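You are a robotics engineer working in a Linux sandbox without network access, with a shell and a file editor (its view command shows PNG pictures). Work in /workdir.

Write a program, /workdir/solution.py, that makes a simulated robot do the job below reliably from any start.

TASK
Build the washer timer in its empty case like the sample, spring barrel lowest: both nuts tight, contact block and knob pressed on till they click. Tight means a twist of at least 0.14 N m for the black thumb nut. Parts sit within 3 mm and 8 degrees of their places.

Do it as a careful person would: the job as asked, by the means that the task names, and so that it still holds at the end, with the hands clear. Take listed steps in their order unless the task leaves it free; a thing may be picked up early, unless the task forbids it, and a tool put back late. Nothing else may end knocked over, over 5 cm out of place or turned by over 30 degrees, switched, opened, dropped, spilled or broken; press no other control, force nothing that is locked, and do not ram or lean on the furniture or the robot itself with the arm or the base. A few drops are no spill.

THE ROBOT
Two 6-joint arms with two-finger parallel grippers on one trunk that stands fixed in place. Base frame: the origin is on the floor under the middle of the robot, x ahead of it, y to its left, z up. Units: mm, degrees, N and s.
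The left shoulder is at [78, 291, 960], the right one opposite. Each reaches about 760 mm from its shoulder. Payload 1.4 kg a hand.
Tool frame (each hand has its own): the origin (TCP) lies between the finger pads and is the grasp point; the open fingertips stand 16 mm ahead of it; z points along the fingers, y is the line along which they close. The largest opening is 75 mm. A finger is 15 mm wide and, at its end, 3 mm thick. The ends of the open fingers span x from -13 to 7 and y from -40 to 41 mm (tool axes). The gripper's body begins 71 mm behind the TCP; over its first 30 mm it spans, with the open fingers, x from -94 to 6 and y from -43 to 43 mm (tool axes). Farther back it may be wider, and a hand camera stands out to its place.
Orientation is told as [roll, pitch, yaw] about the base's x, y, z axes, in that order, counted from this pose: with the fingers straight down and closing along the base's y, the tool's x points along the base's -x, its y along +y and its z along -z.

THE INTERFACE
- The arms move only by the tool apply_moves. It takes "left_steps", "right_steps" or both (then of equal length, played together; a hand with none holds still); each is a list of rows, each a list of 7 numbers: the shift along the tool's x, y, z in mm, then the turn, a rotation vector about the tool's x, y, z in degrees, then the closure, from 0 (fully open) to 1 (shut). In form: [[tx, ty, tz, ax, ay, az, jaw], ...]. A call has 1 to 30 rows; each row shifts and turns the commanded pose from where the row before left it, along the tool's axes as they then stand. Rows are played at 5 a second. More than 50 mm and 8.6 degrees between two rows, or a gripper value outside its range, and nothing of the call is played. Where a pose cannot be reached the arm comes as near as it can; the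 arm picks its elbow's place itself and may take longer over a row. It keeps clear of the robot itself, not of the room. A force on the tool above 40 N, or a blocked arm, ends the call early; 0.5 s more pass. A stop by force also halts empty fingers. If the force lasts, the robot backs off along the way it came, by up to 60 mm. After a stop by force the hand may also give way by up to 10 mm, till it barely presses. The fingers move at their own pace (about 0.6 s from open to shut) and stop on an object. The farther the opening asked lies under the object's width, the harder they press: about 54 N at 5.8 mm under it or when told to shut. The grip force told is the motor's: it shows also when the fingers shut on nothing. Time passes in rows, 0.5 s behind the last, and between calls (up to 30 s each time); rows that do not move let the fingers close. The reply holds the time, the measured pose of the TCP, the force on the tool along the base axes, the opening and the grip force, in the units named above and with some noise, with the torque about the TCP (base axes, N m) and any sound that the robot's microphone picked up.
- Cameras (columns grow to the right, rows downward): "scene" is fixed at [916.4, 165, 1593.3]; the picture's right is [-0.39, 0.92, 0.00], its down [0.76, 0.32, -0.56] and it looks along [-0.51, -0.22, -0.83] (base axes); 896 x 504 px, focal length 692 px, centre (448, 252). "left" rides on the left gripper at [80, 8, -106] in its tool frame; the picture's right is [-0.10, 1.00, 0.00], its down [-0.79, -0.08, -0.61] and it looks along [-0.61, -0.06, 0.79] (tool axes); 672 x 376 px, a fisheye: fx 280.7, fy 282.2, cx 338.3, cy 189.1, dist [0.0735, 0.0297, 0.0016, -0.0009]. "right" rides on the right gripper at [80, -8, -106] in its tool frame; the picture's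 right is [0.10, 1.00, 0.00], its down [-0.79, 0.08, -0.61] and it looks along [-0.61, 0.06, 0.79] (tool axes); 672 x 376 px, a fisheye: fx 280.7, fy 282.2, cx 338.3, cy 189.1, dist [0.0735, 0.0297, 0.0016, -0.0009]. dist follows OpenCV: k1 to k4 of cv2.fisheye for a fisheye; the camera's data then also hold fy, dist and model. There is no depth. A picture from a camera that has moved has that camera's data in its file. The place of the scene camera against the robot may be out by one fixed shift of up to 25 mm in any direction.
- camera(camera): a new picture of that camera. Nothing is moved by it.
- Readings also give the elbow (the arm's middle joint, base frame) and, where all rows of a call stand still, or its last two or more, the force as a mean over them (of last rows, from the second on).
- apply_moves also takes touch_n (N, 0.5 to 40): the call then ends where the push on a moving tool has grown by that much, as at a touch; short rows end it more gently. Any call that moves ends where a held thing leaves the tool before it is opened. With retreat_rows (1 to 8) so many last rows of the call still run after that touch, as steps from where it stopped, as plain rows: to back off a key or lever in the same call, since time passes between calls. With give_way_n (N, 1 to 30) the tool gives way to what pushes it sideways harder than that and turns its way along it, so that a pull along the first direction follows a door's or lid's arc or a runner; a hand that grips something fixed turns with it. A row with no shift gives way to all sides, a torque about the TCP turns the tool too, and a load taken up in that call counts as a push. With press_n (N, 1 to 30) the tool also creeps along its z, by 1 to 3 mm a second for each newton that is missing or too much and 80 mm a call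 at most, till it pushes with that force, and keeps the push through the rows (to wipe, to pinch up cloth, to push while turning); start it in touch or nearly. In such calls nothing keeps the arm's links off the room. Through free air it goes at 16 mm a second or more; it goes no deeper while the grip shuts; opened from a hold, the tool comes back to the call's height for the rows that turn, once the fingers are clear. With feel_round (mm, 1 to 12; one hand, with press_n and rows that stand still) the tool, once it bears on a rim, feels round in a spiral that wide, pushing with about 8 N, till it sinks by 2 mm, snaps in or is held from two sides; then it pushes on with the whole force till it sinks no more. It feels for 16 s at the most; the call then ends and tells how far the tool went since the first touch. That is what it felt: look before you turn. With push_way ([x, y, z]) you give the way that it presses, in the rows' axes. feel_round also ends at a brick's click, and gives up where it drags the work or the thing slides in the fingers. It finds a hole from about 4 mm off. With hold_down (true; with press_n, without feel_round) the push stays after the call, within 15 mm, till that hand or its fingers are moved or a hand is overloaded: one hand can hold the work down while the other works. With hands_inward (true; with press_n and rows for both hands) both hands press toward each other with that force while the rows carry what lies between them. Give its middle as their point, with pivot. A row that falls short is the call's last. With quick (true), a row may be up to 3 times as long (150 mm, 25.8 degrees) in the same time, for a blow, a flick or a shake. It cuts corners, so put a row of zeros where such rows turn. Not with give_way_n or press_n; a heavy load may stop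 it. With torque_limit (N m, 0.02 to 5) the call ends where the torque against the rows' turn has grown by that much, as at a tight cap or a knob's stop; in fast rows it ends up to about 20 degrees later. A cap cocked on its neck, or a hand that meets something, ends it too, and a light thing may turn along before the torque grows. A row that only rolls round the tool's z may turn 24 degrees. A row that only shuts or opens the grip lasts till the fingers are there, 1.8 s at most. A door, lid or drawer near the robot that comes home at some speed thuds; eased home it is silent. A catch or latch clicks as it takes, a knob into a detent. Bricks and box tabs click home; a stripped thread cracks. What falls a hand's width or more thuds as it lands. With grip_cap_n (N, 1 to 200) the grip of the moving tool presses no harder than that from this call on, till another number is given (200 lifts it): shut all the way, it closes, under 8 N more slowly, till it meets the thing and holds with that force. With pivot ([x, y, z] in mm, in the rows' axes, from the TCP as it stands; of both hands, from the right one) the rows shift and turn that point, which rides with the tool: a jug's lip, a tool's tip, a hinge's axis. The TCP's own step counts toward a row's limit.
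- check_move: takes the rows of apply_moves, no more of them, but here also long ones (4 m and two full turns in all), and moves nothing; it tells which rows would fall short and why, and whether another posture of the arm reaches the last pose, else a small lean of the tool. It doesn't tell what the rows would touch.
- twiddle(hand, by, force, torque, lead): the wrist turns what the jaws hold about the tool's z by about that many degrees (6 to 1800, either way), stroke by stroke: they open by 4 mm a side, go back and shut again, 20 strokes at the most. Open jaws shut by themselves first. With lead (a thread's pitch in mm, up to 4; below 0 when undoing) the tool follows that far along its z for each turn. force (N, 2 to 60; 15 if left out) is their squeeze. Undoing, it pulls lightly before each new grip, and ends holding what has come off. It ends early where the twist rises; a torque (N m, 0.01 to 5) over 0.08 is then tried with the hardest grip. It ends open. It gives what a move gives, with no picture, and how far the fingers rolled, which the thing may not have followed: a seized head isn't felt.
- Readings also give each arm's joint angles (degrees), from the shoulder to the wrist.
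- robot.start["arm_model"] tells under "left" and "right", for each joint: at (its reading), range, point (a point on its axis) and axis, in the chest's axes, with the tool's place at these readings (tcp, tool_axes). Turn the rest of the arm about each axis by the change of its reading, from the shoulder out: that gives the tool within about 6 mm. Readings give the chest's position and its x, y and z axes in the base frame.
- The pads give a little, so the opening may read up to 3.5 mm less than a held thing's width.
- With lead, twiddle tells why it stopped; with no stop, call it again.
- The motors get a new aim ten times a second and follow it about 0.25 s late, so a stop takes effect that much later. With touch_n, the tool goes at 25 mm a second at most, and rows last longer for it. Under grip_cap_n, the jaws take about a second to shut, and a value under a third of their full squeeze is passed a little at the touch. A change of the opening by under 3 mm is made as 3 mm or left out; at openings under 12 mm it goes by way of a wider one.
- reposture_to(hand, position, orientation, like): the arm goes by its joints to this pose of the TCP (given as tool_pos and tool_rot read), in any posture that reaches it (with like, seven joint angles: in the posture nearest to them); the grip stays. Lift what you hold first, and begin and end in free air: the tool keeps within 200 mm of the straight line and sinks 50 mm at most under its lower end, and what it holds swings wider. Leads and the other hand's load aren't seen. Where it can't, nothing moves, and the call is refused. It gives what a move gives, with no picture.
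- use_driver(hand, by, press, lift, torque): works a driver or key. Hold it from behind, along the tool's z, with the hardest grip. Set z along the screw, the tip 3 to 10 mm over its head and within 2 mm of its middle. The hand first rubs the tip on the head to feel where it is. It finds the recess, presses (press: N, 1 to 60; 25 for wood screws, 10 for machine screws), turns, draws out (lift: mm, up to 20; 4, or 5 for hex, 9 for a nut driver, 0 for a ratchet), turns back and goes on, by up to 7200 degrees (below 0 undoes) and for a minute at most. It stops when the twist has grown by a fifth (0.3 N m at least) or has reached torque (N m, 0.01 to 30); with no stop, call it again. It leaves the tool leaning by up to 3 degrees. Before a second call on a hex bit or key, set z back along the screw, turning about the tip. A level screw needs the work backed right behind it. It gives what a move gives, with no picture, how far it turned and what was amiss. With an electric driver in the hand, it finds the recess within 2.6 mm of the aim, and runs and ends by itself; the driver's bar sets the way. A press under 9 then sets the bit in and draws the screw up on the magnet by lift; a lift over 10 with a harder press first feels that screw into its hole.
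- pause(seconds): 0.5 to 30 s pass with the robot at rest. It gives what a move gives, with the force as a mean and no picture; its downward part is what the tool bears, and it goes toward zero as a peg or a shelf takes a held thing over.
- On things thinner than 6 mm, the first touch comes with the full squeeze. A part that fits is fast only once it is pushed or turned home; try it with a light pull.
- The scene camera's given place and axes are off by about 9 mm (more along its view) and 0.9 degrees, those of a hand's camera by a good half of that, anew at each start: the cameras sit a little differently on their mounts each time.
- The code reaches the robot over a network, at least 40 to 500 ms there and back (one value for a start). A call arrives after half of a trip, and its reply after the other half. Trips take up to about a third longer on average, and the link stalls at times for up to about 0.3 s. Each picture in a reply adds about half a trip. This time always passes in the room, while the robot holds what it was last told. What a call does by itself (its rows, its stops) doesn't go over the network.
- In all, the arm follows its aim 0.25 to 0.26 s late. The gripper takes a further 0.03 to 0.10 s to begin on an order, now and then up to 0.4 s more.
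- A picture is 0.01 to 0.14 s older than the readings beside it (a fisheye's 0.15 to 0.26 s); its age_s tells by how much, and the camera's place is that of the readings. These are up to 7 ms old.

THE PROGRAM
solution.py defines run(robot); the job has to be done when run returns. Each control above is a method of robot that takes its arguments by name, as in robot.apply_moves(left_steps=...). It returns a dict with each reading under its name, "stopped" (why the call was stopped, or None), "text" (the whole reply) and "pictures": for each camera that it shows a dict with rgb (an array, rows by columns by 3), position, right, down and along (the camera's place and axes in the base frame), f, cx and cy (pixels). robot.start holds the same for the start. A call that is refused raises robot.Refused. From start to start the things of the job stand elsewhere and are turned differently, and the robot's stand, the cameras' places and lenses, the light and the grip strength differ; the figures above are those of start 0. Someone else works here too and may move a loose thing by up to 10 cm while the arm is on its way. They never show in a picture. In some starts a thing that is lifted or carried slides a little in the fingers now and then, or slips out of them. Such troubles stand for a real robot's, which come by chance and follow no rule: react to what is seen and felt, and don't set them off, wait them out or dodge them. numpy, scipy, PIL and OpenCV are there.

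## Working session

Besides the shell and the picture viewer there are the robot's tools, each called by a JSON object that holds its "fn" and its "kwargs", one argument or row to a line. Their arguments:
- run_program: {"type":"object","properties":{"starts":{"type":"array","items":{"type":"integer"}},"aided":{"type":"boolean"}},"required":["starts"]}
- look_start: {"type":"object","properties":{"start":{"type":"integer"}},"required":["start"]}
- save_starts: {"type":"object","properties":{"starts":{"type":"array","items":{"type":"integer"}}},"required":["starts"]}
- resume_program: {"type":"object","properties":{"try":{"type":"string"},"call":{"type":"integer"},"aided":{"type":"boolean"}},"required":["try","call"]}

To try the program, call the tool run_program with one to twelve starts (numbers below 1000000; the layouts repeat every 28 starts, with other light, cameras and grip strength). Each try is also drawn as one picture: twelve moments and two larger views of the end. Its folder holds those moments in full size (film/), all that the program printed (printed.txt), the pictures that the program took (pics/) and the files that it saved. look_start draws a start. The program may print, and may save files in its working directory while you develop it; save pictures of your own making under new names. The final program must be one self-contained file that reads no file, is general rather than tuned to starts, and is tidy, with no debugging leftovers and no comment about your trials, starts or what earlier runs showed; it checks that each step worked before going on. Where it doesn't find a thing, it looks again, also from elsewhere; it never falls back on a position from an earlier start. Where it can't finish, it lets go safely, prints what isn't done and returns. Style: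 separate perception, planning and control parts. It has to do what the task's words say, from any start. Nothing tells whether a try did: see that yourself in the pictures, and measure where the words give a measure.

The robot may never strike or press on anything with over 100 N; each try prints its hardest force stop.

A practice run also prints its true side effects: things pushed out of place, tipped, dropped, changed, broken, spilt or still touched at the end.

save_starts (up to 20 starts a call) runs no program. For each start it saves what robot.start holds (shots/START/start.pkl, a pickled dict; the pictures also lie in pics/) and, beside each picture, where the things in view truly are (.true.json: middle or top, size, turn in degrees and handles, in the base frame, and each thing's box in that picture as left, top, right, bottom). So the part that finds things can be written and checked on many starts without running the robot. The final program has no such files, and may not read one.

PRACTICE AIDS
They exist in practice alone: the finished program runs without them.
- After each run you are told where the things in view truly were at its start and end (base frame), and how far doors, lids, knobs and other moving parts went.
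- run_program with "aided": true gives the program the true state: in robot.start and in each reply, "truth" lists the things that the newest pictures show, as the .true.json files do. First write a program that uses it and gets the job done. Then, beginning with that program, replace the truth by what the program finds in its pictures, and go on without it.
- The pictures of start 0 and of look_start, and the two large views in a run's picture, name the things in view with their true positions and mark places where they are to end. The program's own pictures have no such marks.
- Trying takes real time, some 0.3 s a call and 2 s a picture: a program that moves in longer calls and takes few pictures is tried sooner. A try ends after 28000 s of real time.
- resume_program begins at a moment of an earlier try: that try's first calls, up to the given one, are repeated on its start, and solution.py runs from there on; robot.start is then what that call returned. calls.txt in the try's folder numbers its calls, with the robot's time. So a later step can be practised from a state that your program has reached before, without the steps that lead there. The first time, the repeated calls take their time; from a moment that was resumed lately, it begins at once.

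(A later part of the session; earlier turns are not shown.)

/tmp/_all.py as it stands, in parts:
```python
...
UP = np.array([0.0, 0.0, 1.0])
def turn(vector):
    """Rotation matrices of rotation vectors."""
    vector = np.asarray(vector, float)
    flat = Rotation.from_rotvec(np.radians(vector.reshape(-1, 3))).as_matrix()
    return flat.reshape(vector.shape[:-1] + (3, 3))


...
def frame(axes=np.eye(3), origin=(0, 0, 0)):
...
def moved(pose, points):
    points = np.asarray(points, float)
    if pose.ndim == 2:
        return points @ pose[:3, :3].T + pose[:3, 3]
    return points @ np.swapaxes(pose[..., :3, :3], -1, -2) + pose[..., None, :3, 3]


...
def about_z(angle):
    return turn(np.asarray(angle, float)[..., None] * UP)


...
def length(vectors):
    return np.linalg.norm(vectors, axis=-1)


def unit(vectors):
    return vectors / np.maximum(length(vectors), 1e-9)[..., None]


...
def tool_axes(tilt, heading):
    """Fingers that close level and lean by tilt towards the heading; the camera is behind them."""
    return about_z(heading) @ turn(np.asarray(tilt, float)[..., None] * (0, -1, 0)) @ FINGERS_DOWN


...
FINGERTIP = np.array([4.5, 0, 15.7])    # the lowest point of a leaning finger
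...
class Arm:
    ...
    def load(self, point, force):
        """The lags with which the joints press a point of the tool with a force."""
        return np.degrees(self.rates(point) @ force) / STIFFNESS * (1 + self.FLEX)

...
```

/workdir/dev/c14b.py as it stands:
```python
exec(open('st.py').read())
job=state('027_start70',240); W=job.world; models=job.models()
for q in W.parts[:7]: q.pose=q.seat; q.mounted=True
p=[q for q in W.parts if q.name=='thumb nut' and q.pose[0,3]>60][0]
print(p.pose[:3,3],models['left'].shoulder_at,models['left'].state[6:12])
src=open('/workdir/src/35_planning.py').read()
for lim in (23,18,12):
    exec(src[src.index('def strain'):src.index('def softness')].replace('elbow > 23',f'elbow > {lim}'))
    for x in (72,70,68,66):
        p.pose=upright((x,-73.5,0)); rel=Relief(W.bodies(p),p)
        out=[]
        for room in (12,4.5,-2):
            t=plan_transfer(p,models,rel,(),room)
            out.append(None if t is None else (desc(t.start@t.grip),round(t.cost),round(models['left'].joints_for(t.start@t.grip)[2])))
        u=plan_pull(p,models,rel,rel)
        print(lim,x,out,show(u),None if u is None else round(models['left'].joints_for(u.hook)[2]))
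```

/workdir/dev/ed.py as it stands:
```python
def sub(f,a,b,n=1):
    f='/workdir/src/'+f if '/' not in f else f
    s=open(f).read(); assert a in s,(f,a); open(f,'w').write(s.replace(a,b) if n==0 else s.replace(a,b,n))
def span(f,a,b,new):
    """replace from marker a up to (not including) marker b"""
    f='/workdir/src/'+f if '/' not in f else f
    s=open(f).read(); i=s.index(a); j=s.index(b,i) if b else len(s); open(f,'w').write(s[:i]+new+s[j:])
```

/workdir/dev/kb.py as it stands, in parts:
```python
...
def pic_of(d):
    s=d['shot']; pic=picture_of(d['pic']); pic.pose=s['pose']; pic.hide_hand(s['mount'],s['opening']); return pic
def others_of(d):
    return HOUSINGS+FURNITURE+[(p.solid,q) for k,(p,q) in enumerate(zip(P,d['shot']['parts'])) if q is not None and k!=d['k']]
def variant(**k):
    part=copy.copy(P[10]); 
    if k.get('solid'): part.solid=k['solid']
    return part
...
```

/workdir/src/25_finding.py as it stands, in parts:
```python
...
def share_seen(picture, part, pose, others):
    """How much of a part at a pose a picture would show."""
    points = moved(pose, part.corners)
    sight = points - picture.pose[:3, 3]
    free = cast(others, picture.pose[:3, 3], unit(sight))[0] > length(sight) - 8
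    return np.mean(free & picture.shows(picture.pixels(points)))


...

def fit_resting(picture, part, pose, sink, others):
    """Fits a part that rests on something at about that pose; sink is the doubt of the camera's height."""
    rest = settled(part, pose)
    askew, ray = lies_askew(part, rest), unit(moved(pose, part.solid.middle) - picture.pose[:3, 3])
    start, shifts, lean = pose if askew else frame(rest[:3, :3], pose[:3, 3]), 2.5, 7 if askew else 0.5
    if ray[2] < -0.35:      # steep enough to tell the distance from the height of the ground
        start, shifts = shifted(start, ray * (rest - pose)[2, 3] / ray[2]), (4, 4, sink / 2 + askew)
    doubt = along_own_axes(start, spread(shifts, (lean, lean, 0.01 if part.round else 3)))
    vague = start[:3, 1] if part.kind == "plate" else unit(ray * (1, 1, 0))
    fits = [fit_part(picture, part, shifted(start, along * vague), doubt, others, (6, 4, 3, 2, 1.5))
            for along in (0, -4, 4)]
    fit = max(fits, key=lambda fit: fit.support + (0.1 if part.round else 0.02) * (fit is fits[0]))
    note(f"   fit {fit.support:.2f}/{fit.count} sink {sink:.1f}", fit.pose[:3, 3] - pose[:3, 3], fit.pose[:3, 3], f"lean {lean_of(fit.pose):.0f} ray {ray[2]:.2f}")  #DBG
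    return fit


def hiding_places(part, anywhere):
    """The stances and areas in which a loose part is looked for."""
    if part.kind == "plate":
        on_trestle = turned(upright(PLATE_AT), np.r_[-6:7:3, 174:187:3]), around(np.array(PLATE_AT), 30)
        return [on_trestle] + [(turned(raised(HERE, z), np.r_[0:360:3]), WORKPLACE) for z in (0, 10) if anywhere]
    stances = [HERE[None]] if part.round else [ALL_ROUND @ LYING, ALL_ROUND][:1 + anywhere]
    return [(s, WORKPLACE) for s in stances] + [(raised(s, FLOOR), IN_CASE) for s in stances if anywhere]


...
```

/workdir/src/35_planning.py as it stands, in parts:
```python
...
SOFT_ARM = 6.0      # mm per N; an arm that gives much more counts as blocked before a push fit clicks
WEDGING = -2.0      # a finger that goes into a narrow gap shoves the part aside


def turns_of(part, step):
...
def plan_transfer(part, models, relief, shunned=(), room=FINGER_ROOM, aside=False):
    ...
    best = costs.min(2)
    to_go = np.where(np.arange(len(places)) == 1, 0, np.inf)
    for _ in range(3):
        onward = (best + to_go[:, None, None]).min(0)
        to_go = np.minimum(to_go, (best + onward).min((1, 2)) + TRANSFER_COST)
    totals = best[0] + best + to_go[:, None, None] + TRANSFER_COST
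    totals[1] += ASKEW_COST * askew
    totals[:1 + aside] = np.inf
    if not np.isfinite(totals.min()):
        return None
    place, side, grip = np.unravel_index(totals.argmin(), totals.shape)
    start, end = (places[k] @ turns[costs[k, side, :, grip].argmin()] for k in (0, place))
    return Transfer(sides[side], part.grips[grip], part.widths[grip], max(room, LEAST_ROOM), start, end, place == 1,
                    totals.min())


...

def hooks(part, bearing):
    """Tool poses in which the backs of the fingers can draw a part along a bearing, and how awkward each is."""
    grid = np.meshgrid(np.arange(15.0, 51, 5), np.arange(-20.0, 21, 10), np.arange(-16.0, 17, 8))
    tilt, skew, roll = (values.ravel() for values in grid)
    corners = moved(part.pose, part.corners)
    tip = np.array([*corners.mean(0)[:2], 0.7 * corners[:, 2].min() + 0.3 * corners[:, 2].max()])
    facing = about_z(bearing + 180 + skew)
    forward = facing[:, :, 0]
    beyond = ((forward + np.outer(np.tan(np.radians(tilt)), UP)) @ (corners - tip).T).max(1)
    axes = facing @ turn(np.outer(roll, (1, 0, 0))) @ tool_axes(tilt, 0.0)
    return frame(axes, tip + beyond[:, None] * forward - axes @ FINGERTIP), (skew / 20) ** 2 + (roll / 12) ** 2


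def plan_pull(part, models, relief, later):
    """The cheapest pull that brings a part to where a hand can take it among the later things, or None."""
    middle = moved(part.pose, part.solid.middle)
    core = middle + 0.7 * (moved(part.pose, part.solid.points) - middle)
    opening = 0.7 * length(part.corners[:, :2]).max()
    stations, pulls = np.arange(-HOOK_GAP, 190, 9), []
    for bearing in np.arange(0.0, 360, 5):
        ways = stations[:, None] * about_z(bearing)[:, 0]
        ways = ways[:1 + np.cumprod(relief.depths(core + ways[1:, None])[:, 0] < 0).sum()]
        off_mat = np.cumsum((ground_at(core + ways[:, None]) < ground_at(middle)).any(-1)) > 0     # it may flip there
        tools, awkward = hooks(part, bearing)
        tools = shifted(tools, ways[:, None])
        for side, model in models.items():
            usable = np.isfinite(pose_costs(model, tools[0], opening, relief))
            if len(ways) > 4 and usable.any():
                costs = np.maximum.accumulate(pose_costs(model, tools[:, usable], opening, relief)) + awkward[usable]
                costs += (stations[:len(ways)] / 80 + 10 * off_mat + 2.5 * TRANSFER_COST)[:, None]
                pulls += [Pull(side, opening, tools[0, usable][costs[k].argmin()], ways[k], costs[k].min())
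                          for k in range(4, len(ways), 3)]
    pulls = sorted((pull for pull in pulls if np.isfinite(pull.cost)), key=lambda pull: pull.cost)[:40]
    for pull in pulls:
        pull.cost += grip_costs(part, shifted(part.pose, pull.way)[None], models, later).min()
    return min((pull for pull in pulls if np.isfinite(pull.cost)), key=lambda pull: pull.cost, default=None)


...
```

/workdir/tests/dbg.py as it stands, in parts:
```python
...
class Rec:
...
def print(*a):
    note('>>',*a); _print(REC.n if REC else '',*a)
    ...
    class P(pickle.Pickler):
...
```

```bash
cd /workdir/dev && cat > kb6.py <<'E'
exec(open('kb.py').read().split("def variant")[0])
def note(*a): pass
D+=pickle.load(open('/tmp/set_nut.pkl','rb'))+pickle.load(open('/tmp/set_b.pkl','rb'))
src=open('/workdir/src/25_finding.py').read(); src=src[src.index('def fit_resting'):src.index('def hiding_places')]
S=[]
for d in D:
    if d['held'] or d['truth'] is None: continue
    t=d['truth'][0]; q=d['shot']['parts'][d['k']]; eye=d['shot']['pose'][:3,3]
    if q is None or -unit(t-eye)[2]>0.35: continue
    pic=pic_of(d); part=P[d['k']]; O=others_of(d); st=frame(q[:3,:3],d['was'])
    if length((moved(st,part.solid.middle)-t)[:2])>8 or share_seen(pic,part,st,O)<0.6: continue
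    S.append((d,pic,part,O,st,t,unit((t-eye)*(1,1,0))))
del D
V={'old':None,'2.5':src,'z1':src.replace('pose[:3, 3]), 2.5, 7','pose[:3, 3]), (2.5,2.5,1), 7'),'1.5z1':src.replace('pose[:3, 3]), 2.5, 7','pose[:3, 3]), (1.5,1.5,1), 7'),
   '1.5z1 one':src.replace('pose[:3, 3]), 2.5, 7','pose[:3, 3]), (1.5,1.5,1), 7').replace('(0, -4, 4)]','(0,)]')}
for name,v in V.items():
    if v: exec(v)
    out={}
    for d,pic,part,O,st,t,ah in S:
        pose=fit_resting(pic,part,st,0.4,O).pose if v else frame(st[:3,:3],d['at'])
        out.setdefault(part.kind,[]).append((moved(pose,part.solid.middle)-t)@ah)
    print(name); 
    for k,e in out.items(): print('   ',k,f'mad {np.mean(np.abs(e)):.2f}',np.round(e).astype(int) if k!='block' else '')
E
python3 kb6.py /tmp/set_c.pkl
```

```text
old
    block mad 0.64 
    plate mad 2.52 [-1  0 -2 -3  2 -3  9 -2  0  2  0  1  1  0  2  2  2  1  2 -5 -4 -2 -6 -5 -3  3  1  3  3  4]
    round mad 2.96 [33  1  2  2  0  2  2  1 -1 -1  2  0  0  3  2  1  0 -1 -2]
2.5
    block mad 0.57 
    plate mad 2.30 [ -5   2  -3  -6   1  -4   1  -4   1   1   0   1   1   2   2   2   2   1   2   1   1  -1   1   0 -13   2   2  -2  -2  -2]
    round mad 1.42 [ 3  0  0 -1 -3 -2  2  1 -2 -3  0 -2 -1  0  0  1 -1 -2 -3]
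z1
    block mad 0.55 
    plate mad 2.13 [ -5   2  -3  -6   0  -4   1  -4   1   1   0   1   1   2   2   2   2   1   2   1   1  -2   0  -1 -12   2   2  -2  -2  -2]
    round mad 1.39 [ 4  0  0 -1 -2 -1  2  0 -2 -3  1 -2 -1  0  0  0 -1 -2 -2]
1.5z1
    block mad 0.73 
    plate mad 1.84 [-4  1 -3 -5  0 -4  1 -3  0  1  0  1  1  2  2  1  2  1  2  0  1 -3  1 -1 -7  2  2 -2 -2 -1]
    round mad 1.22 [ 4  0  0  0 -1 -1  1  1 -2 -2  1 -2  0  1  1  0 -1 -2 -2]
1.5z1 one
    block mad 0.54 
    plate mad 2.53 [-4  1 -3 -5 -3 -2 -3 -3  0  1  0  1  1  2  2 -6  2  1  2  0 -2 -3 -1 -5 -7 -6  2 -7 -2 -1]
    round mad 1.22 [ 4  0  0  0 -1 -1  1  1 -2 -2  1 -2  0  1  1  0 -1 -2 -2]
```

```bash
cd /workdir/dev && cat > e3.py <<'E'
from ed import *
sub('25_finding.py','''    start, shifts, lean = pose if askew else frame(rest[:3, :3], pose[:3, 3]), 2.5, 7 if askew else 0.5
''','''    start, lean = (pose, 7) if askew else (frame(rest[:3, :3], pose[:3, 3]), 0.5)
    shifts = (1.5, 1.5, 1)
''')
span('35_planning.py','def hooks(part, bearing):','def plan_pull','''def hooks(part, bearing, opening):
    """Tool poses in which the backs of the fingers can draw a part along a bearing, and how awkward each is."""
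    grid = np.meshgrid(np.arange(15.0, 51, 5), np.arange(-20.0, 21, 10), np.arange(-16.0, 17, 8), (-0.5, 0, 0.5))
    tilt, skew, roll, aside = (values.ravel() for values in grid)
    corners = moved(part.pose, part.corners)
    tip = np.array([*corners.mean(0)[:2], 0.7 * corners[:, 2].min() + 0.3 * corners[:, 2].max()])
    facing = about_z(bearing + 180 + skew)
    forward, across = facing[:, :, 0], facing[:, :, 1]
    beyond = ((forward + np.outer(np.tan(np.radians(tilt)), UP)) @ (corners - tip).T).max(1)
    axes = facing @ turn(np.outer(roll, (1, 0, 0))) @ tool_axes(tilt, 0.0)
    tips = tip + beyond[:, None] * forward + opening * aside[:, None] * across
    return frame(axes, tips - axes @ FINGERTIP), (skew / 20) ** 2 + (roll / 12) ** 2 + 16 * np.abs(aside)


''')
sub('35_planning.py','hooks(part, bearing)\n','hooks(part, bearing, opening)\n')
E
python3 e3.py; sed -i 's/for lim in (23,18,12)/for lim in (23,)/; s/for x in (72,70,68,66)/for x in (72,70,68,66,65)/' c14b.py; time python3 c14b.py
```

```text
[ 72.01 -74.     0.  ] [-226.27  503.46  181.1 ] [ 0.17 -1.28 -0.05 -1.35  2.14  2.79]
23 72 [None, None, ('50/-95', 31, 26)] ('PULL', 'left', '47/-100', 16, array([15., 83.,  0.]), np.float64(32.2)) 39
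23 70 [None, None, None] ('PULL', 'left', '47/-100', 16, array([19., 54.,  0.]), np.float64(32.1)) 41
23 68 [None, None, None] ('PULL', 'left', '47/-100', 16, array([ 19., 109.,   0.]), np.float64(39.8)) 39
23 66 [None, None, None] ('PULL', 'left', '47/-100', 16, array([19., 54.,  0.]), np.float64(40.2)) 40
23 65 [None, None, None] None None
real	0m13.379s
user	0m13.070s
sys	0m0.256s
```

```bash
cd /workdir && grep -h "^[0-9]*|[0-9]* == " runs/02[567]_*/notes.txt | grep -E "PULL|4\.5$|-2" | grep -E "PULL| 4\.5$" | cut -c1-130 | head -30; grep checkpoint runs/027_start70/notes.txt; cat build.sh
```

```text
277|584 == thumb nut PULL left 22 [71.0 -74.0 0.0] 47/-100 [19.3 109.3 0.0]
271|595 == thumb nut PULL right 10 [-31.0 -91.0 0.0] 30/-25 [-56.8 5.0 0.0]
285|625 == thumb nut left 14 [-14.0 -98.0 0.0] 40/-50 [-90.0 180.0 0.0] 40/-65 4.5
134|331 == switch cam left 15 [-41.0 -98.0 0.0] 50/-75 [0.0 22.0 41.7] 50/-80 4.5
250|564 == thumb nut PULL left 11 [68.0 25.0 0.0] 30/-80 [0.0 84.0 0.0]
235|520 == thumb nut left 31 [71.0 -73.0 0.0] 50/-95 [-140.0 20.0 0.0] 50/-75 4.5
255|551 == thumb nut PULL left 31 [72.1 -74.5 0.0] 47/-100 [14.6 82.7 0.0]
168|377 == switch cam left 15 [-41.0 -98.0 0.0] 46/-75 [0.0 22.0 41.7] 46/-75 4.5
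5|10 checkpoint spring barrel
58|160 checkpoint white gear
81|202 checkpoint yellow gear
99|234 checkpoint blue gear
140|307 checkpoint brass gear
160|343 checkpoint switch cam
179|380 checkpoint contact block
218|457 checkpoint top plate
311|672 checkpoint thumb nut
497|1024 checkpoint thumb nut
#!/bin/bash
# ./build.sh final | ./build.sh dev ["ONLY list"] [resume state path]
cd /workdir
if [ "$1" = final ]; then cat src/[0-9]*.py | grep -v '#DBG$' > solution.py
else cat src/[0-9]*.py tests/dbg.py > solution.py; echo "ONLY=[$2]; RESUME='$3'" >> solution.py; fi
python3 -c "import ast;ast.parse(open('solution.py').read())"; wc -l solution.py
```

```bash
cd /workdir/dev && python3 - <<'E'
from ed import *
sub('35_planning.py','''                    totals.min())
''','''                    totals.min() + WEDGING_COST * (room < 0))
''')
sub('35_planning.py','''WEDGING = -2.0      # a finger that goes into a narrow gap shoves the part aside
''','''WEDGING = -2.0      # a finger that goes into a narrow gap shoves the part aside
WEDGING_COST = 6.0
''')
E
cd .. && ./build.sh dev
```

```text
2508 solution.py
```

{"fn": "run_program", "kwargs": {
  "starts": [96,97,98,99,100,101,102,103,104,105,106,107],
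  "aided": true
}}

```text
start 96: the program ran to its end; ended at 1758 s after 809 calls; force stops 0; side effects: none; picture: runs/029_start96/film.png
truly, at the start (base frame, mm): spring barrel middle [441.0, -122.0, 746.0], turned 80.0 degrees; white gear middle [315.0, 229.0, 742.0], turned -18.0 degrees; yellow gear middle [317.0, 143.0, 742.0], turned -147.0 degrees; blue gear middle [524.0, -206.0, 745.0], turned 69.0 degrees; brass gear middle [584.0, 13.0, 743.0], turned 171.0 degrees; switch cam middle [340.0, 29.0, 742.0], turned 0.0 degrees; timer top plate middle [616.0, -282.0, 750.0], turned -45.0 degrees; contact block middle [431.0, -49.0, 744.0], turned 130.0 degrees; black thumb nut middle [545.0, -282.0, 744.0], turned -159.0 degrees; black thumb nut middle [276.0, 72.0, 742.0], turned -65.0 degrees; timer knob middle [387.0, -12.0, 747.0], turned -154.0 degrees; fan cord middle [572.0, 238.0, 742.0]; soldering gun plug middle [207.0, 455.0, 773.0], turned -54.0 degrees
truly, at the end (base frame, mm): spring barrel middle [537.0, -53.0, 761.0], turned 80.0 degrees; white gear middle [585.0, -90.0, 762.0], turned -116.0 degrees; yellow gear middle [562.0, -85.0, 767.0], turned -170.0 degrees; blue gear middle [566.0, -60.0, 772.0], turned 140.0 degrees; brass gear middle [537.0, -53.0, 775.0], turned 160.0 degrees; switch cam middle [537.0, -54.0, 784.0], turned -19.0 degrees; timer top plate middle [553.0, -68.0, 793.0], turned -45.0 degrees; contact block middle [513.0, -78.0, 768.0], turned 134.0 degrees; black thumb nut middle [595.0, -112.0, 801.0], turned -38.0 degrees; black thumb nut middle [511.0, -27.0, 801.0], turned 133.0 degrees; timer knob middle [537.0, -54.0, 806.0], turned -123.0 degrees; soldering gun plug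 middle [207.0, 455.0, 773.0], turned -54.0 degrees; power strip switch middle [233.0, 473.0, 765.0], turned to 12.0 degrees (shut -12.0, open 12.0); soldering gun cord middle [247.0, 500.0, 758.0]; power strip middle [272.0, 502.0, 748.0], turned -54.0 degrees; thermostat middle [478.0, 498.0, 790.0], turned -10.0 degrees
truly, parts that move: power strip switch turns from -12 (shut) to 12 (open) degrees: 12 at the start, 12 to 12 on the way, 12 at the end
267 the right hand finds no place to look from
481 the thumb nut does not get tight
530 the thumb nut does not get tight
560 the thumb nut is not where it was seen
608 the right hand finds no place to look from
618 the thumb nut is nowhere to be seen
809 the timer is built

start 97: the program ran to its end; ended at 1075 s after 546 calls; force stops 0; side effects: none; picture: runs/029_start97/film.png
truly, at the start (base frame, mm): spring barrel middle [291.0, 322.0, 743.0], turned -121.0 degrees; white gear middle [461.0, 29.0, 745.0], turned 143.0 degrees; yellow gear middle [298.0, 235.0, 744.0], turned -16.0 degrees; blue gear middle [355.0, 359.0, 742.0], turned 119.0 degrees; brass gear middle [440.0, 208.0, 743.0], turned 29.0 degrees; switch cam middle [471.0, 127.0, 742.0], turned -46.0 degrees; timer top plate middle [616.0, -141.0, 750.0], turned -45.0 degrees; contact block middle [418.0, 107.0, 744.0], turned -67.0 degrees; black thumb nut middle [364.0, 82.0, 744.0], turned -141.0 degrees; black thumb nut middle [512.0, -93.0, 744.0], turned 85.0 degrees; timer knob middle [497.0, 167.0, 747.0], turned 51.0 degrees; fan cord middle [572.0, 379.0, 742.0]; soldering gun plug middle [207.0, 596.0, 773.0], turned -54.0 degrees; power strip switch middle [233.0, 615.0, 765.0], turned to 12.0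 degrees (shut -12.0, open 12.0); fan plug middle [514.0, 578.0, 769.0], turned -55.0 degrees; steel cap middle [437.0, 611.0, 743.0], turned -45.0 degrees
truly, at the end (base frame, mm): white gear middle [585.0, 52.0, 762.0], turned 129.0 degrees; yellow gear middle [562.0, 56.0, 767.0], turned -71.0 degrees; blue gear middle [566.0, 80.0, 772.0], turned 67.0 degrees; brass gear middle [538.0, 88.0, 775.0], turned 19.0 degrees; switch cam middle [537.0, 87.0, 784.0], turned -27.0 degrees; timer top plate middle [553.0, 71.0, 793.0], turned -45.0 degrees; contact block middle [513.0, 63.0, 768.0], turned 136.0 degrees; black thumb nut middle [511.0, 115.0, 801.0], turned 168.0 degrees; black thumb nut middle [595.0, 30.0, 801.0], turned 43.0 degrees; timer knob middle [537.0, 88.0, 806.0], turned 90.0 degrees; soldering gun plug middle [207.0, 596.0, 773.0], turned -54.0 degrees; power strip switch middle [233.0, 615.0, 765.0], turned to 12.0 degrees (shut -12.0, open 12.0); soldering gun cord middle [247.0, 642.0, 758.0]; power strip middle [272.0, 643.0, 748.0], turned -54.0 degrees; steel wire middle [422.0, 705.0, 782.0], turned -45.0 degrees; red analogue probe middle [387.0, 717.0, 784.0], turned -116.0 degrees
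truly, parts that move: power strip switch turns from -12 (shut) to 12 (open) degrees: 12 at the start, 12 to 12 on the way, 12 at the end
546 the timer is built

start 98: the program ran to its end; ended at 4602 s after 1626 calls; force stops 0; side effects: none; picture: runs/029_start98/film.png
truly, at the start (base frame, mm): spring barrel middle [566.0, -27.0, 746.0], turned -26.0 degrees; white gear middle [379.0, 159.0, 745.0], turned 115.0 degrees; yellow gear middle [468.0, 31.0, 745.0], turned 158.0 degrees; blue gear middle [361.0, 308.0, 744.0], turned 31.0 degrees; brass gear middle [467.0, 190.0, 743.0], turned -54.0 degrees; switch cam middle [384.0, 369.0, 739.0], turned 34.0 degrees; timer top plate middle [651.0, -105.0, 750.0], turned -45.0 degrees; contact block middle [448.0, 341.0, 744.0], turned -73.0 degrees; black thumb nut middle [347.0, 225.0, 744.0], turned -43.0 degrees; black thumb nut middle [692.0, 106.0, 744.0], turned -129.0 degrees; timer knob middle [410.0, 250.0, 747.0], turned 22.0 degrees; soldering gun plug middle [242.0, 632.0, 773.0], turned -54.0 degrees; power strip switch middle [268.0, 650.0, 765.0], turned to 12.0 degrees (shut -12.0, open 12.0); soldering gun cord middle [282.0, 677.0, 758.0]; power strip middle [307.0, 679.0, 748.0], turned -54.0 degrees; steel cap middle [472.0, 647.0, 743.0], turned -45.0 degrees
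truly, at the end (base frame, mm): spring barrel middle [573.0, 123.0, 761.0], turned -37.0 degrees; white gear middle [620.0, 87.0, 762.0], turned 106.0 degrees; yellow gear middle [597.0, 92.0, 767.0], turned -162.0 degrees; blue gear middle [601.0, 116.0, 772.0], turned -49.0 degrees; brass gear middle [573.0, 123.0, 775.0], turned -63.0 degrees; switch cam middle [573.0, 123.0, 784.0], turned 4.0 degrees; timer top plate middle [588.0, 108.0, 793.0], turned -45.0 degrees; contact block middle [548.0, 99.0, 768.0], turned 135.0 degrees; black thumb nut middle [631.0, 65.0, 801.0], turned -153.0 degrees; black thumb nut middle [545.0, 150.0, 801.0], turned -163.0 degrees; timer knob middle [410.0, 250.0, 747.0], turned 22.0 degrees; soldering gun plug middle [242.0, 632.0, 773.0], turned -54.0 degrees; power strip switch middle [268.0, 650.0, 765.0], turned to 12.0 degrees (shut -12.0, open 12.0); soldering gun cord middle [282.0, 677.0, 758.0]; power strip middle [307.0, 679.0, 748.0], turned -54.0 degrees; red analogue probe middle [422.0, 753.0, 784.0], turned -116.0 degrees
truly, parts that move: power strip switch turns from -12 (shut) to 12 (open) degrees: 12 at the start, 12 to 12 on the way, 12 at the end
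105 the blue gear is not between the fingers
201 the contact block is not where it was seen
308 the thumb nut is not where it was seen
361 the thumb nut is nowhere to be seen
415 the thumb nut is nowhere to be seen
469 the thumb nut is nowhere to be seen
523 the thumb nut is nowhere to be seen
577 the thumb nut is nowhere to be seen
631 the thumb nut is nowhere to be seen
653 the top plate lies elsewhere
934 the thumb nut is nowhere to be seen
1031 the thumb nut is nowhere to be seen
1085 the thumb nut is nowhere to be seen
1139 the thumb nut is nowhere to be seen
1193 the thumb nut is nowhere to be seen
1247 the thumb nut is nowhere to be seen
1301 the thumb nut is nowhere to be seen
1355 the thumb nut is nowhere to be seen
1409 the thumb nut is nowhere to be seen
1463 the thumb nut is nowhere to be seen
1517 the thumb nut is nowhere to be seen
1571 the thumb nut is nowhere to be seen
1625 the thumb nut is nowhere to be seen
1626 not done: thumb nut, knob

start 99: the program ran to its end; ended at 1075 s after 500 calls; force stops 0; side effects: none; picture: runs/029_start99/film.png
truly, at the start (base frame, mm): spring barrel middle [560.0, 25.0, 746.0], turned 140.0 degrees; white gear middle [534.0, 248.0, 742.0], turned 70.0 degrees; yellow gear middle [475.0, 266.0, 742.0], turned 84.0 degrees; blue gear middle [411.0, 115.0, 745.0], turned 43.0 degrees; brass gear middle [488.0, 155.0, 743.0], turned -170.0 degrees; switch cam middle [423.0, -28.0, 742.0], turned 175.0 degrees; timer top plate middle [386.0, -285.0, 750.0], turned -90.0 degrees; contact block middle [440.0, 25.0, 744.0], turned -125.0 degrees; black thumb nut middle [505.0, 53.0, 744.0], turned 108.0 degrees; black thumb nut middle [376.0, -132.0, 744.0], turned 94.0 degrees; timer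 knob middle [338.0, -5.0, 747.0], turned 49.0 degrees; soldering gun plug middle [618.0, 525.0, 773.0], turned -99.0 degrees; block battery middle [658.0, -140.0, 744.0], turned 100.0 degrees; block battery middle [659.0, -80.0, 744.0], turned 80.0 degrees
truly, at the end (base frame, mm): white gear middle [500.0, -126.0, 762.0], turned 7.0 degrees; yellow gear middle [487.0, -108.0, 767.0], turned 55.0 degrees; blue gear middle [507.0, -93.0, 772.0], turned 30.0 degrees; brass gear middle [492.0, -68.0, 775.0], turned 157.0 degrees; timer top plate middle [493.0, -91.0, 793.0], turned -90.0 degrees; contact block middle [457.0, -68.0, 768.0], turned 90.0 degrees; black thumb nut middle [492.0, -150.0, 801.0], turned 23.0 degrees; black thumb nut middle [492.0, -30.0, 801.0], turned 19.0 degrees; timer knob middle [492.0, -68.0, 806.0], turned 46.0 degrees
truly, parts that move: power strip switch turns from -12 (shut) to 12 (open) degrees: 12 at the start, 12 to 12 on the way, 12 at the end
500 the timer is built

start 100: the program ran to its end; ended at 1130 s after 545 calls; force stops 0; side effects: none; picture: runs/029_start100/film.png
truly, at the start (base frame, mm): spring barrel middle [538.0, 52.0, 746.0], turned 32.0 degrees; white gear middle [334.0, 171.0, 745.0], turned 63.0 degrees; yellow gear middle [537.0, -81.0, 745.0], turned -43.0 degrees; blue gear middle [242.0, 278.0, 742.0], turned 79.0 degrees; brass gear middle [381.0, 60.0, 743.0], turned -13.0 degrees; switch cam middle [460.0, -84.0, 742.0], turned -119.0 degrees; timer top plate middle [545.0, -211.0, 750.0], turned -45.0 degrees; contact block middle [207.0, 184.0, 741.0], turned -28.0 degrees; black thumb nut middle [423.0, -44.0, 744.0], turned -11.0 degrees; black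 thumb nut middle [342.0, -39.0, 744.0], turned 14.0 degrees; timer knob middle [296.0, 131.0, 747.0], turned -74.0 degrees; fan cord middle [501.0, 309.0, 742.0]; block battery middle [593.0, 127.0, 744.0], turned 125.0 degrees
truly, at the end (base frame, mm): white gear middle [514.0, -19.0, 762.0], turned 63.0 degrees; yellow gear middle [491.0, -14.0, 767.0], turned -4.0 degrees; blue gear middle [495.0, 10.0, 772.0], turned 88.0 degrees; brass gear middle [466.0, 18.0, 775.0], turned -23.0 degrees; switch cam middle [467.0, 17.0, 784.0], turned -130.0 degrees; timer top plate middle [483.0, 2.0, 793.0], turned -45.0 degrees; contact block middle [442.0, -8.0, 768.0], turned 136.0 degrees; black thumb nut middle [440.0, 44.0, 801.0], turned -52.0 degrees; black thumb nut middle [525.0, -41.0, 801.0], turned -93.0 degrees; timer knob middle [467.0, 17.0, 806.0], turned -64.0 degrees; soldering gun plug middle [136.0, 526.0, 773.0], turned -54.0 degrees; power strip switch middle [162.0, 544.0, 765.0], turned to 12.0 degrees (shut -12.0, open 12.0); soldering gun cord middle [176.0, 571.0, 758.0]; power strip middle [201.0, 573.0, 748.0], turned -54.0 degrees; red analogue probe middle [316.0, 647.0, 784.0], turned -116.0 degrees; steel wire middle [351.0, 634.0, 782.0], turned -45.0 degrees
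truly, parts that move: power strip switch turns from -12 (shut) to 12 (open) degrees: 12 at the start, 12 to 12 on the way, 12 at the end
545 the timer is built

start 101: the program ran to its end; ended at 1107 s after 538 calls; force stops 0; side effects: none; picture: runs/029_start101/film.png
truly, at the start (base frame, mm): spring barrel middle [388.0, -156.0, 746.0], turned 52.0 degrees; white gear middle [453.0, 14.0, 745.0], turned 160.0 degrees; yellow gear middle [488.0, 306.0, 742.0], turned 91.0 degrees; blue gear middle [403.0, 106.0, 745.0], turned -22.0 degrees; brass gear middle [514.0, 66.0, 743.0], turned 90.0 degrees; switch cam middle [366.0, 193.0, 742.0], turned 38.0 degrees; timer top plate middle [386.0, -285.0, 750.0], turned -90.0 degrees; contact block middle [558.0, 171.0, 744.0], turned -121.0 degrees; black thumb nut middle [399.0, -75.0, 744.0], turned 106.0 degrees; black thumb nut middle [386.0, -2.0, 744.0], turned 87.0 degrees; timer knob middle [447.0, 251.0, 744.0], turned 129.0 degrees; block battery middle [658.0, -140.0, 744.0], turned 100.0 degrees; block battery middle [659.0, -80.0, 744.0], turned 80.0 degrees
truly, at the end (base frame, mm): spring barrel middle [492.0, -68.0, 761.0], turned 61.0 degrees; white gear middle [500.0, -127.0, 762.0], turned -101.0 degrees; yellow gear middle [487.0, -108.0, 767.0], turned 63.0 degrees; blue gear middle [508.0, -93.0, 772.0], turned -23.0 degrees; brass gear middle [492.0, -68.0, 775.0], turned 61.0 degrees; switch cam middle [492.0, -69.0, 784.0], turned 19.0 degrees; timer top plate middle [493.0, -91.0, 793.0], turned -90.0 degrees; contact block middle [457.0, -68.0, 768.0], turned 90.0 degrees; black thumb nut middle [492.0, -30.0, 801.0], turned 40.0 degrees; black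 thumb nut middle [492.0, -150.0, 801.0], turned 6.0 degrees; timer knob middle [492.0, -68.0, 806.0], turned 81.0 degrees
truly, parts that move: power strip switch turns from -12 (shut) to 12 (open) degrees: 12 at the start, 12 to 12 on the way, 12 at the end
538 the timer is built

start 102: the program ran to its end; ended at 1306 s after 618 calls; force stops 0; side effects: none; picture: runs/029_start102/film.png
truly, at the start (base frame, mm): spring barrel middle [363.0, -21.0, 746.0], turned -157.0 degrees; white gear middle [227.0, 249.0, 742.0], turned 150.0 degrees; yellow gear middle [268.0, 81.0, 745.0], turned -101.0 degrees; blue gear middle [329.0, 163.0, 745.0], turned 160.0 degrees; brass gear middle [272.0, 210.0, 742.0], turned 40.0 degrees; switch cam middle [488.0, -105.0, 742.0], turned -80.0 degrees; timer top plate middle [545.0, -211.0, 750.0], turned -45.0 degrees; contact block middle [376.0, -106.0, 744.0], turned 157.0 degrees; black thumb nut middle [249.0, 24.0, 744.0], turned -131.0 degrees; black thumb nut middle [442.0, -54.0, 744.0], turned -24.0 degrees; timer knob middle [402.0, 75.0, 747.0], turned -64.0 degrees; fan cord middle [501.0, 308.0, 742.0]; block battery middle [593.0, 126.0, 744.0], turned 125.0 degrees
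truly, at the end (base frame, mm): spring barrel middle [466.0, 17.0, 761.0], turned -146.0 degrees; white gear middle [514.0, -19.0, 762.0], turned -89.0 degrees; yellow gear middle [491.0, -15.0, 767.0], turned -62.0 degrees; blue gear middle [495.0, 10.0, 772.0], turned 153.0 degrees; brass gear middle [467.0, 17.0, 775.0], turned 78.0 degrees; switch cam middle [466.0, 17.0, 784.0], turned 151.0 degrees; timer top plate middle [483.0, 2.0, 793.0], turned -45.0 degrees; contact block middle [442.0, -8.0, 768.0], turned 135.0 degrees; black thumb nut middle [525.0, -41.0, 801.0], turned -111.0 degrees; black thumb nut middle [440.0, 44.0, 801.0], turned 20.0 degrees; timer knob middle [467.0, 17.0, 806.0], turned -56.0 degrees; soldering gun plug middle [136.0, 526.0, 773.0], turned -54.0 degrees; power strip switch middle [162.0, 544.0, 765.0], turned to 12.0 degrees (shut -12.0, open 12.0); soldering gun cord middle [177.0, 571.0, 758.0]; power strip middle [201.0, 573.0, 748.0], turned -54.0 degrees; red analogue probe middle [316.0, 647.0, 784.0], turned -116.0 degrees
truly, parts that move: power strip switch turns from -12 (shut) to 12 (open) degrees: 12 at the start, 12 to 12 on the way, 12 at the end
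485 the thumb nut does not go on
618 the timer is built

start 103: the program ran to its end; ended at 1106 s after 526 calls; force stops 0; side effects: none; picture: runs/029_start103/film.png
truly, at the start (base frame, mm): spring barrel middle [433.0, 24.0, 746.0], turned 154.0 degrees; white gear middle [494.0, 260.0, 742.0], turned 108.0 degrees; yellow gear middle [496.0, 88.0, 745.0], turned -165.0 degrees; blue gear middle [510.0, 21.0, 745.0], turned -139.0 degrees; brass gear middle [551.0, 195.0, 743.0], turned -16.0 degrees; switch cam middle [449.0, -188.0, 742.0], turned 61.0 degrees; timer top plate middle [386.0, -285.0, 750.0], turned -90.0 degrees; contact block middle [370.0, -146.0, 744.0], turned 5.0 degrees; black thumb nut middle [369.0, -65.0, 744.0], turned -3.0 degrees; black thumb nut middle [333.0, 39.0, 744.0], turned -31.0 degrees; timer knob middle [371.0, 261.0, 744.0], turned 34.0 degrees; soldering gun plug middle [618.0, 526.0, 773.0], turned -99.0 degrees
truly, at the end (base frame, mm): spring barrel middle [492.0, -68.0, 761.0], turned 141.0 degrees; white gear middle [500.0, -127.0, 762.0], turned 40.0 degrees; yellow gear middle [487.0, -108.0, 767.0], turned -176.0 degrees; blue gear middle [507.0, -93.0, 772.0], turned -138.0 degrees; brass gear middle [492.0, -68.0, 775.0], turned -56.0 degrees; switch cam middle [492.0, -67.0, 784.0], turned 7.0 degrees; timer top plate middle [493.0, -90.0, 793.0], turned -91.0 degrees; contact block middle [457.0, -68.0, 768.0], turned 90.0 degrees; black thumb nut middle [492.0, -150.0, 801.0], turned -87.0 degrees; black thumb nut middle [492.0, -30.0, 801.0], turned -77.0 degrees; timer knob middle [492.0, -68.0, 806.0], turned -24.0 degrees
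truly, parts that move: power strip switch turns from -12 (shut) to 12 (open) degrees: 12 at the start, 12 to 12 on the way, 12 at the end
157 the switch cam is not between the fingers
526 the timer is built

start 104: the program ran to its end; ended at 1135 s after 577 calls; force stops 0; side effects: none; picture: runs/029_start104/film.png
truly, at the start (base frame, mm): spring barrel middle [355.0, 169.0, 743.0], turned -142.0 degrees; white gear middle [440.0, -130.0, 745.0], turned 128.0 degrees; yellow gear middle [399.0, -59.0, 745.0], turned -79.0 degrees; blue gear middle [498.0, -178.0, 745.0], turned 135.0 degrees; brass gear middle [497.0, -40.0, 743.0], turned -41.0 degrees; switch cam middle [505.0, 72.0, 742.0], turned -60.0 degrees; timer top plate middle [651.0, -317.0, 750.0], turned -45.0 degrees; contact block middle [565.0, -208.0, 744.0], turned -142.0 degrees; black thumb nut middle [359.0, 13.0, 744.0], turned 54.0 degrees; black thumb nut middle [632.0, -190.0, 744.0], turned -88.0 degrees; timer knob middle [252.0, 130.0, 744.0], turned 18.0 degrees; soldering gun plug middle [242.0, 420.0, 773.0], turned -54.0 degrees; power strip switch middle [268.0, 438.0, 765.0], turned to 12.0 degrees (shut -12.0, open 12.0); fan cord middle [607.0, 202.0, 742.0]; soldering gun cord middle [282.0, 465.0, 758.0]; power strip middle [307.0, 467.0, 748.0], turned -54.0 degrees
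truly, at the end (base frame, mm): white gear middle [620.0, -125.0, 762.0], turned 79.0 degrees; yellow gear middle [597.0, -120.0, 767.0], turned -79.0 degrees; blue gear middle [602.0, -95.0, 772.0], turned -167.0 degrees; brass gear middle [573.0, -89.0, 775.0], turned -42.0 degrees; timer top plate middle [588.0, -104.0, 793.0], turned -45.0 degrees; contact block middle [548.0, -114.0, 768.0], turned 134.0 degrees; black thumb nut middle [546.0, -62.0, 801.0], turned -47.0 degrees; black thumb nut middle [631.0, -147.0, 801.0], turned 134.0 degrees; timer knob middle [573.0, -89.0, 806.0], turned -77.0 degrees; soldering gun plug middle [242.0, 420.0, 773.0], turned -54.0 degrees; power strip switch middle [268.0, 438.0, 765.0], turned to 12.0 degrees (shut -12.0, open 12.0); soldering gun cord middle [282.0, 465.0, 758.0]; power strip middle [307.0, 467.0, 748.0], turned -54.0 degrees; red multimeter probe middle [250.0, 626.0, 739.0], turned 115.0 degrees; red analogue probe middle [422.0, 541.0, 784.0], turned -116.0 degrees; red multimeter lead middle [266.0, 737.0, 774.0]
truly, parts that move: power strip switch turns from -12 (shut) to 12 (open) degrees: 12 at the start, 12 to 12 on the way, 12 at the end; red clip jaw turns from 0 (shut) to 28 (open) degrees: -0 at the start, -0 to -0 on the way, -0 at the end
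215 the right hand finds no place to look from
577 the timer is built

start 105: the program ran to its end; ended at 2133 s after 623 calls; force stops 0; side effects: none; picture: runs/029_start105/film.png
truly, at the start (base frame, mm): spring barrel middle [286.0, -174.0, 746.0], turned -3.0 degrees; white gear middle [413.0, -258.0, 745.0], turned -3.0 degrees; yellow gear middle [408.0, -188.0, 745.0], turned -21.0 degrees; blue gear middle [346.0, -290.0, 745.0], turned -58.0 degrees; brass gear middle [278.0, -12.0, 740.0], turned 76.0 degrees; switch cam middle [192.0, -439.0, 742.0], turned 91.0 degrees; timer top plate middle [236.0, -585.0, 750.0], turned -90.0 degrees; contact block middle [228.0, -102.0, 744.0], turned -128.0 degrees; black thumb nut middle [352.0, -484.0, 744.0], turned 62.0 degrees; black thumb nut middle [415.0, -382.0, 744.0], turned 113.0 degrees; timer knob middle [379.0, -45.0, 744.0], turned 19.0 degrees; block battery middle [509.0, -380.0, 744.0], turned 80.0 degrees; soldering gun plug middle [468.0, 226.0, 773.0], turned -99.0 degrees; block battery middle [509.0, -440.0, 744.0], turned 100.0 degrees; power strip switch middle [500.0, 220.0, 765.0], turned to 12.0 degrees (shut -12.0, open 12.0); fan cord middle [573.0, -187.0, 742.0]
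truly, at the end (base frame, mm): spring barrel middle [342.0, -368.0, 761.0], turned -74.0 degrees; white gear middle [350.0, -427.0, 762.0], turned -114.0 degrees; yellow gear middle [337.0, -408.0, 767.0], turned -79.0 degrees; blue gear middle [357.0, -393.0, 772.0], turned 122.0 degrees; brass gear middle [342.0, -368.0, 775.0], turned -1.0 degrees; switch cam middle [342.0, -368.0, 784.0], turned 103.0 degrees; timer top plate middle [236.0, -585.0, 750.0], turned -90.0 degrees; contact block middle [228.0, -102.0, 744.0], turned -128.0 degrees; black thumb nut middle [352.0, -484.0, 744.0], turned 62.0 degrees; black thumb nut middle [415.0, -382.0, 744.0], turned 113.0 degrees; timer knob middle [379.0, -45.0, 744.0], turned 19.0 degrees; block battery middle [509.0, -440.0, 744.0], turned 100.0 degrees
truly, parts that move: power strip switch turns from -12 (shut) to 12 (open) degrees: 12 at the start, 12 to 12 on the way, 12 at the end
148 the switch cam lies elsewhere
157 the switch cam is not between the fingers
202 the switch cam is nowhere to be seen
244 the switch cam is nowhere to be seen
286 the switch cam is nowhere to be seen
328 the switch cam is nowhere to be seen
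370 the switch cam is nowhere to be seen
412 the switch cam is nowhere to be seen
454 the switch cam is nowhere to be seen
496 the switch cam is nowhere to be seen
538 the switch cam is nowhere to be seen
580 the switch cam is nowhere to be seen
622 the switch cam is nowhere to be seen
623 not done: switch cam, contact block, top plate, thumb nut, thumb nut, knob

start 106: the program ran to its end; ended at 1339 s after 663 calls; force stops 0; side effects: none; picture: runs/029_start106/film.png
truly, at the start (base frame, mm): spring barrel middle [541.0, -25.0, 746.0], turned -112.0 degrees; white gear middle [463.0, 210.0, 745.0], turned -6.0 degrees; yellow gear middle [431.0, 284.0, 745.0], turned 80.0 degrees; blue gear middle [395.0, 178.0, 745.0], turned -83.0 degrees; brass gear middle [246.0, 301.0, 740.0], turned 106.0 degrees; switch cam middle [500.0, 175.0, 742.0], turned -56.0 degrees; timer top plate middle [616.0, -141.0, 750.0], turned -45.0 degrees; contact block middle [326.0, 86.0, 744.0], turned -66.0 degrees; black thumb nut middle [264.0, 182.0, 744.0], turned 27.0 degrees; black thumb nut middle [443.0, 18.0, 744.0], turned -130.0 degrees; timer knob middle [337.0, 355.0, 744.0], turned 123.0 degrees; soldering gun plug middle [207.0, 596.0, 773.0], turned -54.0 degrees; fan cord middle [572.0, 379.0, 742.0]; power strip switch middle [233.0, 615.0, 765.0], turned to 12.0 degrees (shut -12.0, open 12.0); soldering gun cord middle [247.0, 642.0, 758.0]
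truly, at the end (base frame, mm): spring barrel middle [538.0, 88.0, 761.0], turned -147.0 degrees; white gear middle [585.0, 52.0, 762.0], turned -37.0 degrees; yellow gear middle [562.0, 56.0, 767.0], turned 59.0 degrees; blue gear middle [566.0, 81.0, 772.0], turned -83.0 degrees; brass gear middle [538.0, 88.0, 775.0], turned -174.0 degrees; switch cam middle [538.0, 87.0, 784.0], turned -57.0 degrees; timer top plate middle [553.0, 73.0, 793.0], turned -45.0 degrees; contact block middle [513.0, 63.0, 768.0], turned 135.0 degrees; black thumb nut middle [511.0, 115.0, 801.0], turned 20.0 degrees; black thumb nut middle [595.0, 30.0, 801.0], turned 179.0 degrees; timer knob middle [537.0, 88.0, 806.0], turned 110.0 degrees; soldering gun plug middle [207.0, 596.0, 773.0], turned -54.0 degrees; power strip switch middle [233.0, 615.0, 765.0], turned to 12.0 degrees (shut -12.0, open 12.0); soldering gun cord middle [247.0, 642.0, 758.0]; power strip middle [272.0, 643.0, 748.0], turned -54.0 degrees; red analogue probe middle [387.0, 717.0, 784.0], turned -116.0 degrees
truly, parts that move: power strip switch turns from -12 (shut) to 12 (open) degrees: 12 at the start, 12 to 12 on the way, 12 at the end
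663 the timer is built

start 107: the program ran to its end; ended at 2417 s after 1043 calls; force stops 0; side effects: none; picture: runs/029_start107/film.png
truly, at the start (base frame, mm): spring barrel middle [293.0, -107.0, 746.0], turned -150.0 degrees; white gear middle [362.0, -61.0, 745.0], turned -24.0 degrees; yellow gear middle [377.0, -157.0, 745.0], turned -41.0 degrees; blue gear middle [441.0, -190.0, 745.0], turned -95.0 degrees; brass gear middle [297.0, 76.0, 740.0], turned -180.0 degrees; switch cam middle [285.0, -249.0, 742.0], turned -136.0 degrees; timer top plate middle [286.0, -485.0, 750.0], turned -90.0 degrees; contact block middle [428.0, 3.0, 744.0], turned 179.0 degrees; black thumb nut middle [234.0, -87.0, 744.0], turned -47.0 degrees; black thumb nut middle [298.0, -203.0, 744.0], turned 177.0 degrees; timer knob middle [252.0, -37.0, 747.0], turned -96.0 degrees; block battery middle [559.0, -280.0, 744.0], turned 80.0 degrees; block battery middle [559.0, -340.0, 744.0], turned 100.0 degrees; fan cord middle [623.0, -87.0, 742.0]
truly, at the end (base frame, mm): spring barrel middle [392.0, -268.0, 761.0], turned 170.0 degrees; white gear middle [400.0, -327.0, 762.0], turned 23.0 degrees; yellow gear middle [387.0, -308.0, 767.0], turned -120.0 degrees; blue gear middle [407.0, -293.0, 772.0], turned 94.0 degrees; brass gear middle [392.0, -268.0, 775.0], turned 100.0 degrees; switch cam middle [392.0, -268.0, 784.0], turned 164.0 degrees; timer top plate middle [392.0, -290.0, 793.0], turned -90.0 degrees; contact block middle [357.0, -268.0, 768.0], turned 90.0 degrees; black thumb nut middle [392.0, -350.0, 801.0], turned -112.0 degrees; black thumb nut middle [392.0, -230.0, 801.0], turned 35.0 degrees; timer knob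 middle [392.0, -268.0, 806.0], turned 152.0 degrees
truly, parts that move: power strip switch turns from -12 (shut) to 12 (open) degrees: 12 at the start, 12 to 12 on the way, 12 at the end
483 the thumb nut does not get tight
528 the thumb nut does not get tight
572 the thumb nut does not get tight
617 the thumb nut does not get tight
664 the thumb nut does not get tight
710 the thumb nut does not get tight
767 the thumb nut does not get tight
812 the thumb nut does not get tight
862 the thumb nut does not get tight
909 the thumb nut does not get tight
954 the thumb nut does not get tight
999 the thumb nut does not get tight
1043 the timer is built
```

```bash
cd /workdir; awk -F'|' '$1>=395 && $1<=490' runs/029_start107/notes.txt | grep -v "cam 0\.\|stroke" | cut -c1-150 | head -30; echo; awk -F'|' '$1>=400 && $1<=565' runs/029_start96/notes.txt | grep -v "cam 0\.\|stroke" | cut -c1-150 | head -50
```

```text
396|961   deepen 1.4
402|976   deepen 1.3
408|988   check 0.52/97 height 3.6 lean 1 0.5 0.5 0.5 0.5 0.2
409|991   deepen 1.4
415|1006   deepen 1.3
436|1058   check 0.55/95 height 0.5 lean 0 0.5 0.5 0.5 0.1 0.2
449|1094   !! stopped in row 14 (right hand): the held thing left the tool; the commanded pose is now the measured one
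453|1100   check 0.61/96 height 0.6 lean 1 0.6 0.6 0.6 0.2 0.2
456|1109   !! stopped in row 15 (right hand): the held thing left the tool; the commanded pose is now the measured one
460|1116   check 0.60/96 height 0.8 lean 1 0.6 0.6 0.6 0.2 0.2
463|1124   !! stopped in row 14 (right hand): the held thing left the tool; the commanded pose is now the measured one
467|1131   check 0.61/96 height 0.8 lean 1 0.6 0.6 0.6 0.2 0.2
468|1134   deepen 2.1
471|1140   !! stopped in row 10 (right hand): the held thing left the tool; the commanded pose is now the measured one
475|1145   check 0.57/97 height 0.6 lean 1 0.5 0.6 0.6 0.2 0.2
478|1154   !! stopped in row 14 (right hand): the held thing left the tool; the commanded pose is now the measured one
483|1162   check 0.81/93 height 1.0 lean 1 0.7 0.8 0.8 0.1 0.1
483|1162 >> the thumb nut does not get tight

405|863   deepen 1.2
411|873   check 0.82/105 height 1.2 lean 0 0.8 0.8 0.2 0.3 0.2
437|927   check 0.82/104 height 0.1 lean 0 0.8 0.8 0.2 0.1 0.2
445|945   !! stopped in row 9 (right hand): the held thing left the tool; the commanded pose is now the measured one
449|950   check 0.89/105 height 0.1 lean 0 0.9 0.9 0.3 0.2 0.2
450|953   deepen 1.6
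453|958   !! stopped in row 9 (right hand): the held thing left the tool; the commanded pose is now the measured one
457|964   check 0.87/104 height 0.2 lean 0 0.8 0.9 0.3 0.2 0.2
458|967   deepen 4.8
461|972   !! stopped in row 10 (right hand): the held thing left the tool; the commanded pose is now the measured one
465|978   check 0.89/104 height 0.1 lean 0 0.9 0.9 0.3 0.2 0.2
466|981   deepen 4.5
469|986   !! stopped in row 8 (right hand): the held thing left the tool; the commanded pose is now the measured one
473|991   check 0.81/103 height -0.0 lean 0 0.8 0.8 0.2 0.2 0.2
476|998   !! stopped in row 9 (right hand): the held thing left the tool; the commanded pose is now the measured one
481|1005   check 0.86/100 height 0.4 lean 0 0.8 0.9 0.3 0.3 0.2
481|1005 >> the thumb nut does not get tight
488|1022   check 0.85/103 height 0.2 lean 0 0.8 0.9 0.2 0.2 0.1
489|1025   deepen 3.2
497|1042   !! stopped in row 10 (right hand): the held thing left the tool; the commanded pose is now the measured one
501|1047   check 0.93/104 height 0.2 lean 0 0.9 0.9 0.2 0.1 0.2
504|1054   !! stopped in row 9 (right hand): the held thing left the tool; the commanded pose is now the measured one
508|1060   check 0.88/104 height 0.1 lean 0 0.9 0.9 0.2 0.2 0.2
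511|1067   !! stopped in row 10 (right hand): the held thing left the tool; the commanded pose is now the measured one
515|1072   check 0.87/105 height 0.2 lean 0 0.9 0.9 0.2 0.1 0.2
518|1080   !! stopped in row 10 (right hand): the held thing left the tool; the commanded pose is now the measured one
522|1085   check 0.82/104 height 0.1 lean 0 0.8 0.8 0.2 0.2 0.2
525|1093   !! stopped in row 9 (right hand): the held thing left the tool; the commanded pose is now the measured one
530|1100   check 0.87/103 height 0.4 lean 1 0.9 0.9 0.2 0.2 0.2
530|1100 >> the thumb nut does not get tight
537|1118   check 0.84/106 height 0.1 lean 0 0.8 0.8 0.2 0.2 0.1
540|1125   !! stopped in row 10 (right hand): the held thing left the tool; the commanded pose is now the measured one
544|1130      cam surprised 0.78/681 s107
545|1130   check 0.83/95 height 0.1 lean 0 0.8 0.8 0.2 0.1 0.1
551|1145   deepen 2.5
557|1155   check 0.84/104 height 0.9 lean 0 0.8 0.8 0.3 0.2 0.1
558|1158 checkpoint thumb nut
558|1158 == thumb nut right 6 [-96.0 296.0 -3.0] 10/40 [-140.0 200.0 0.0] 10/10 12.0
560|1167    sight 0.04 [-3.0 -2.0 0.0]
560|1167    sight 0.04 [-3.0 -2.0 0.0]
560|1167 >> the thumb nut is not where it was seen
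```

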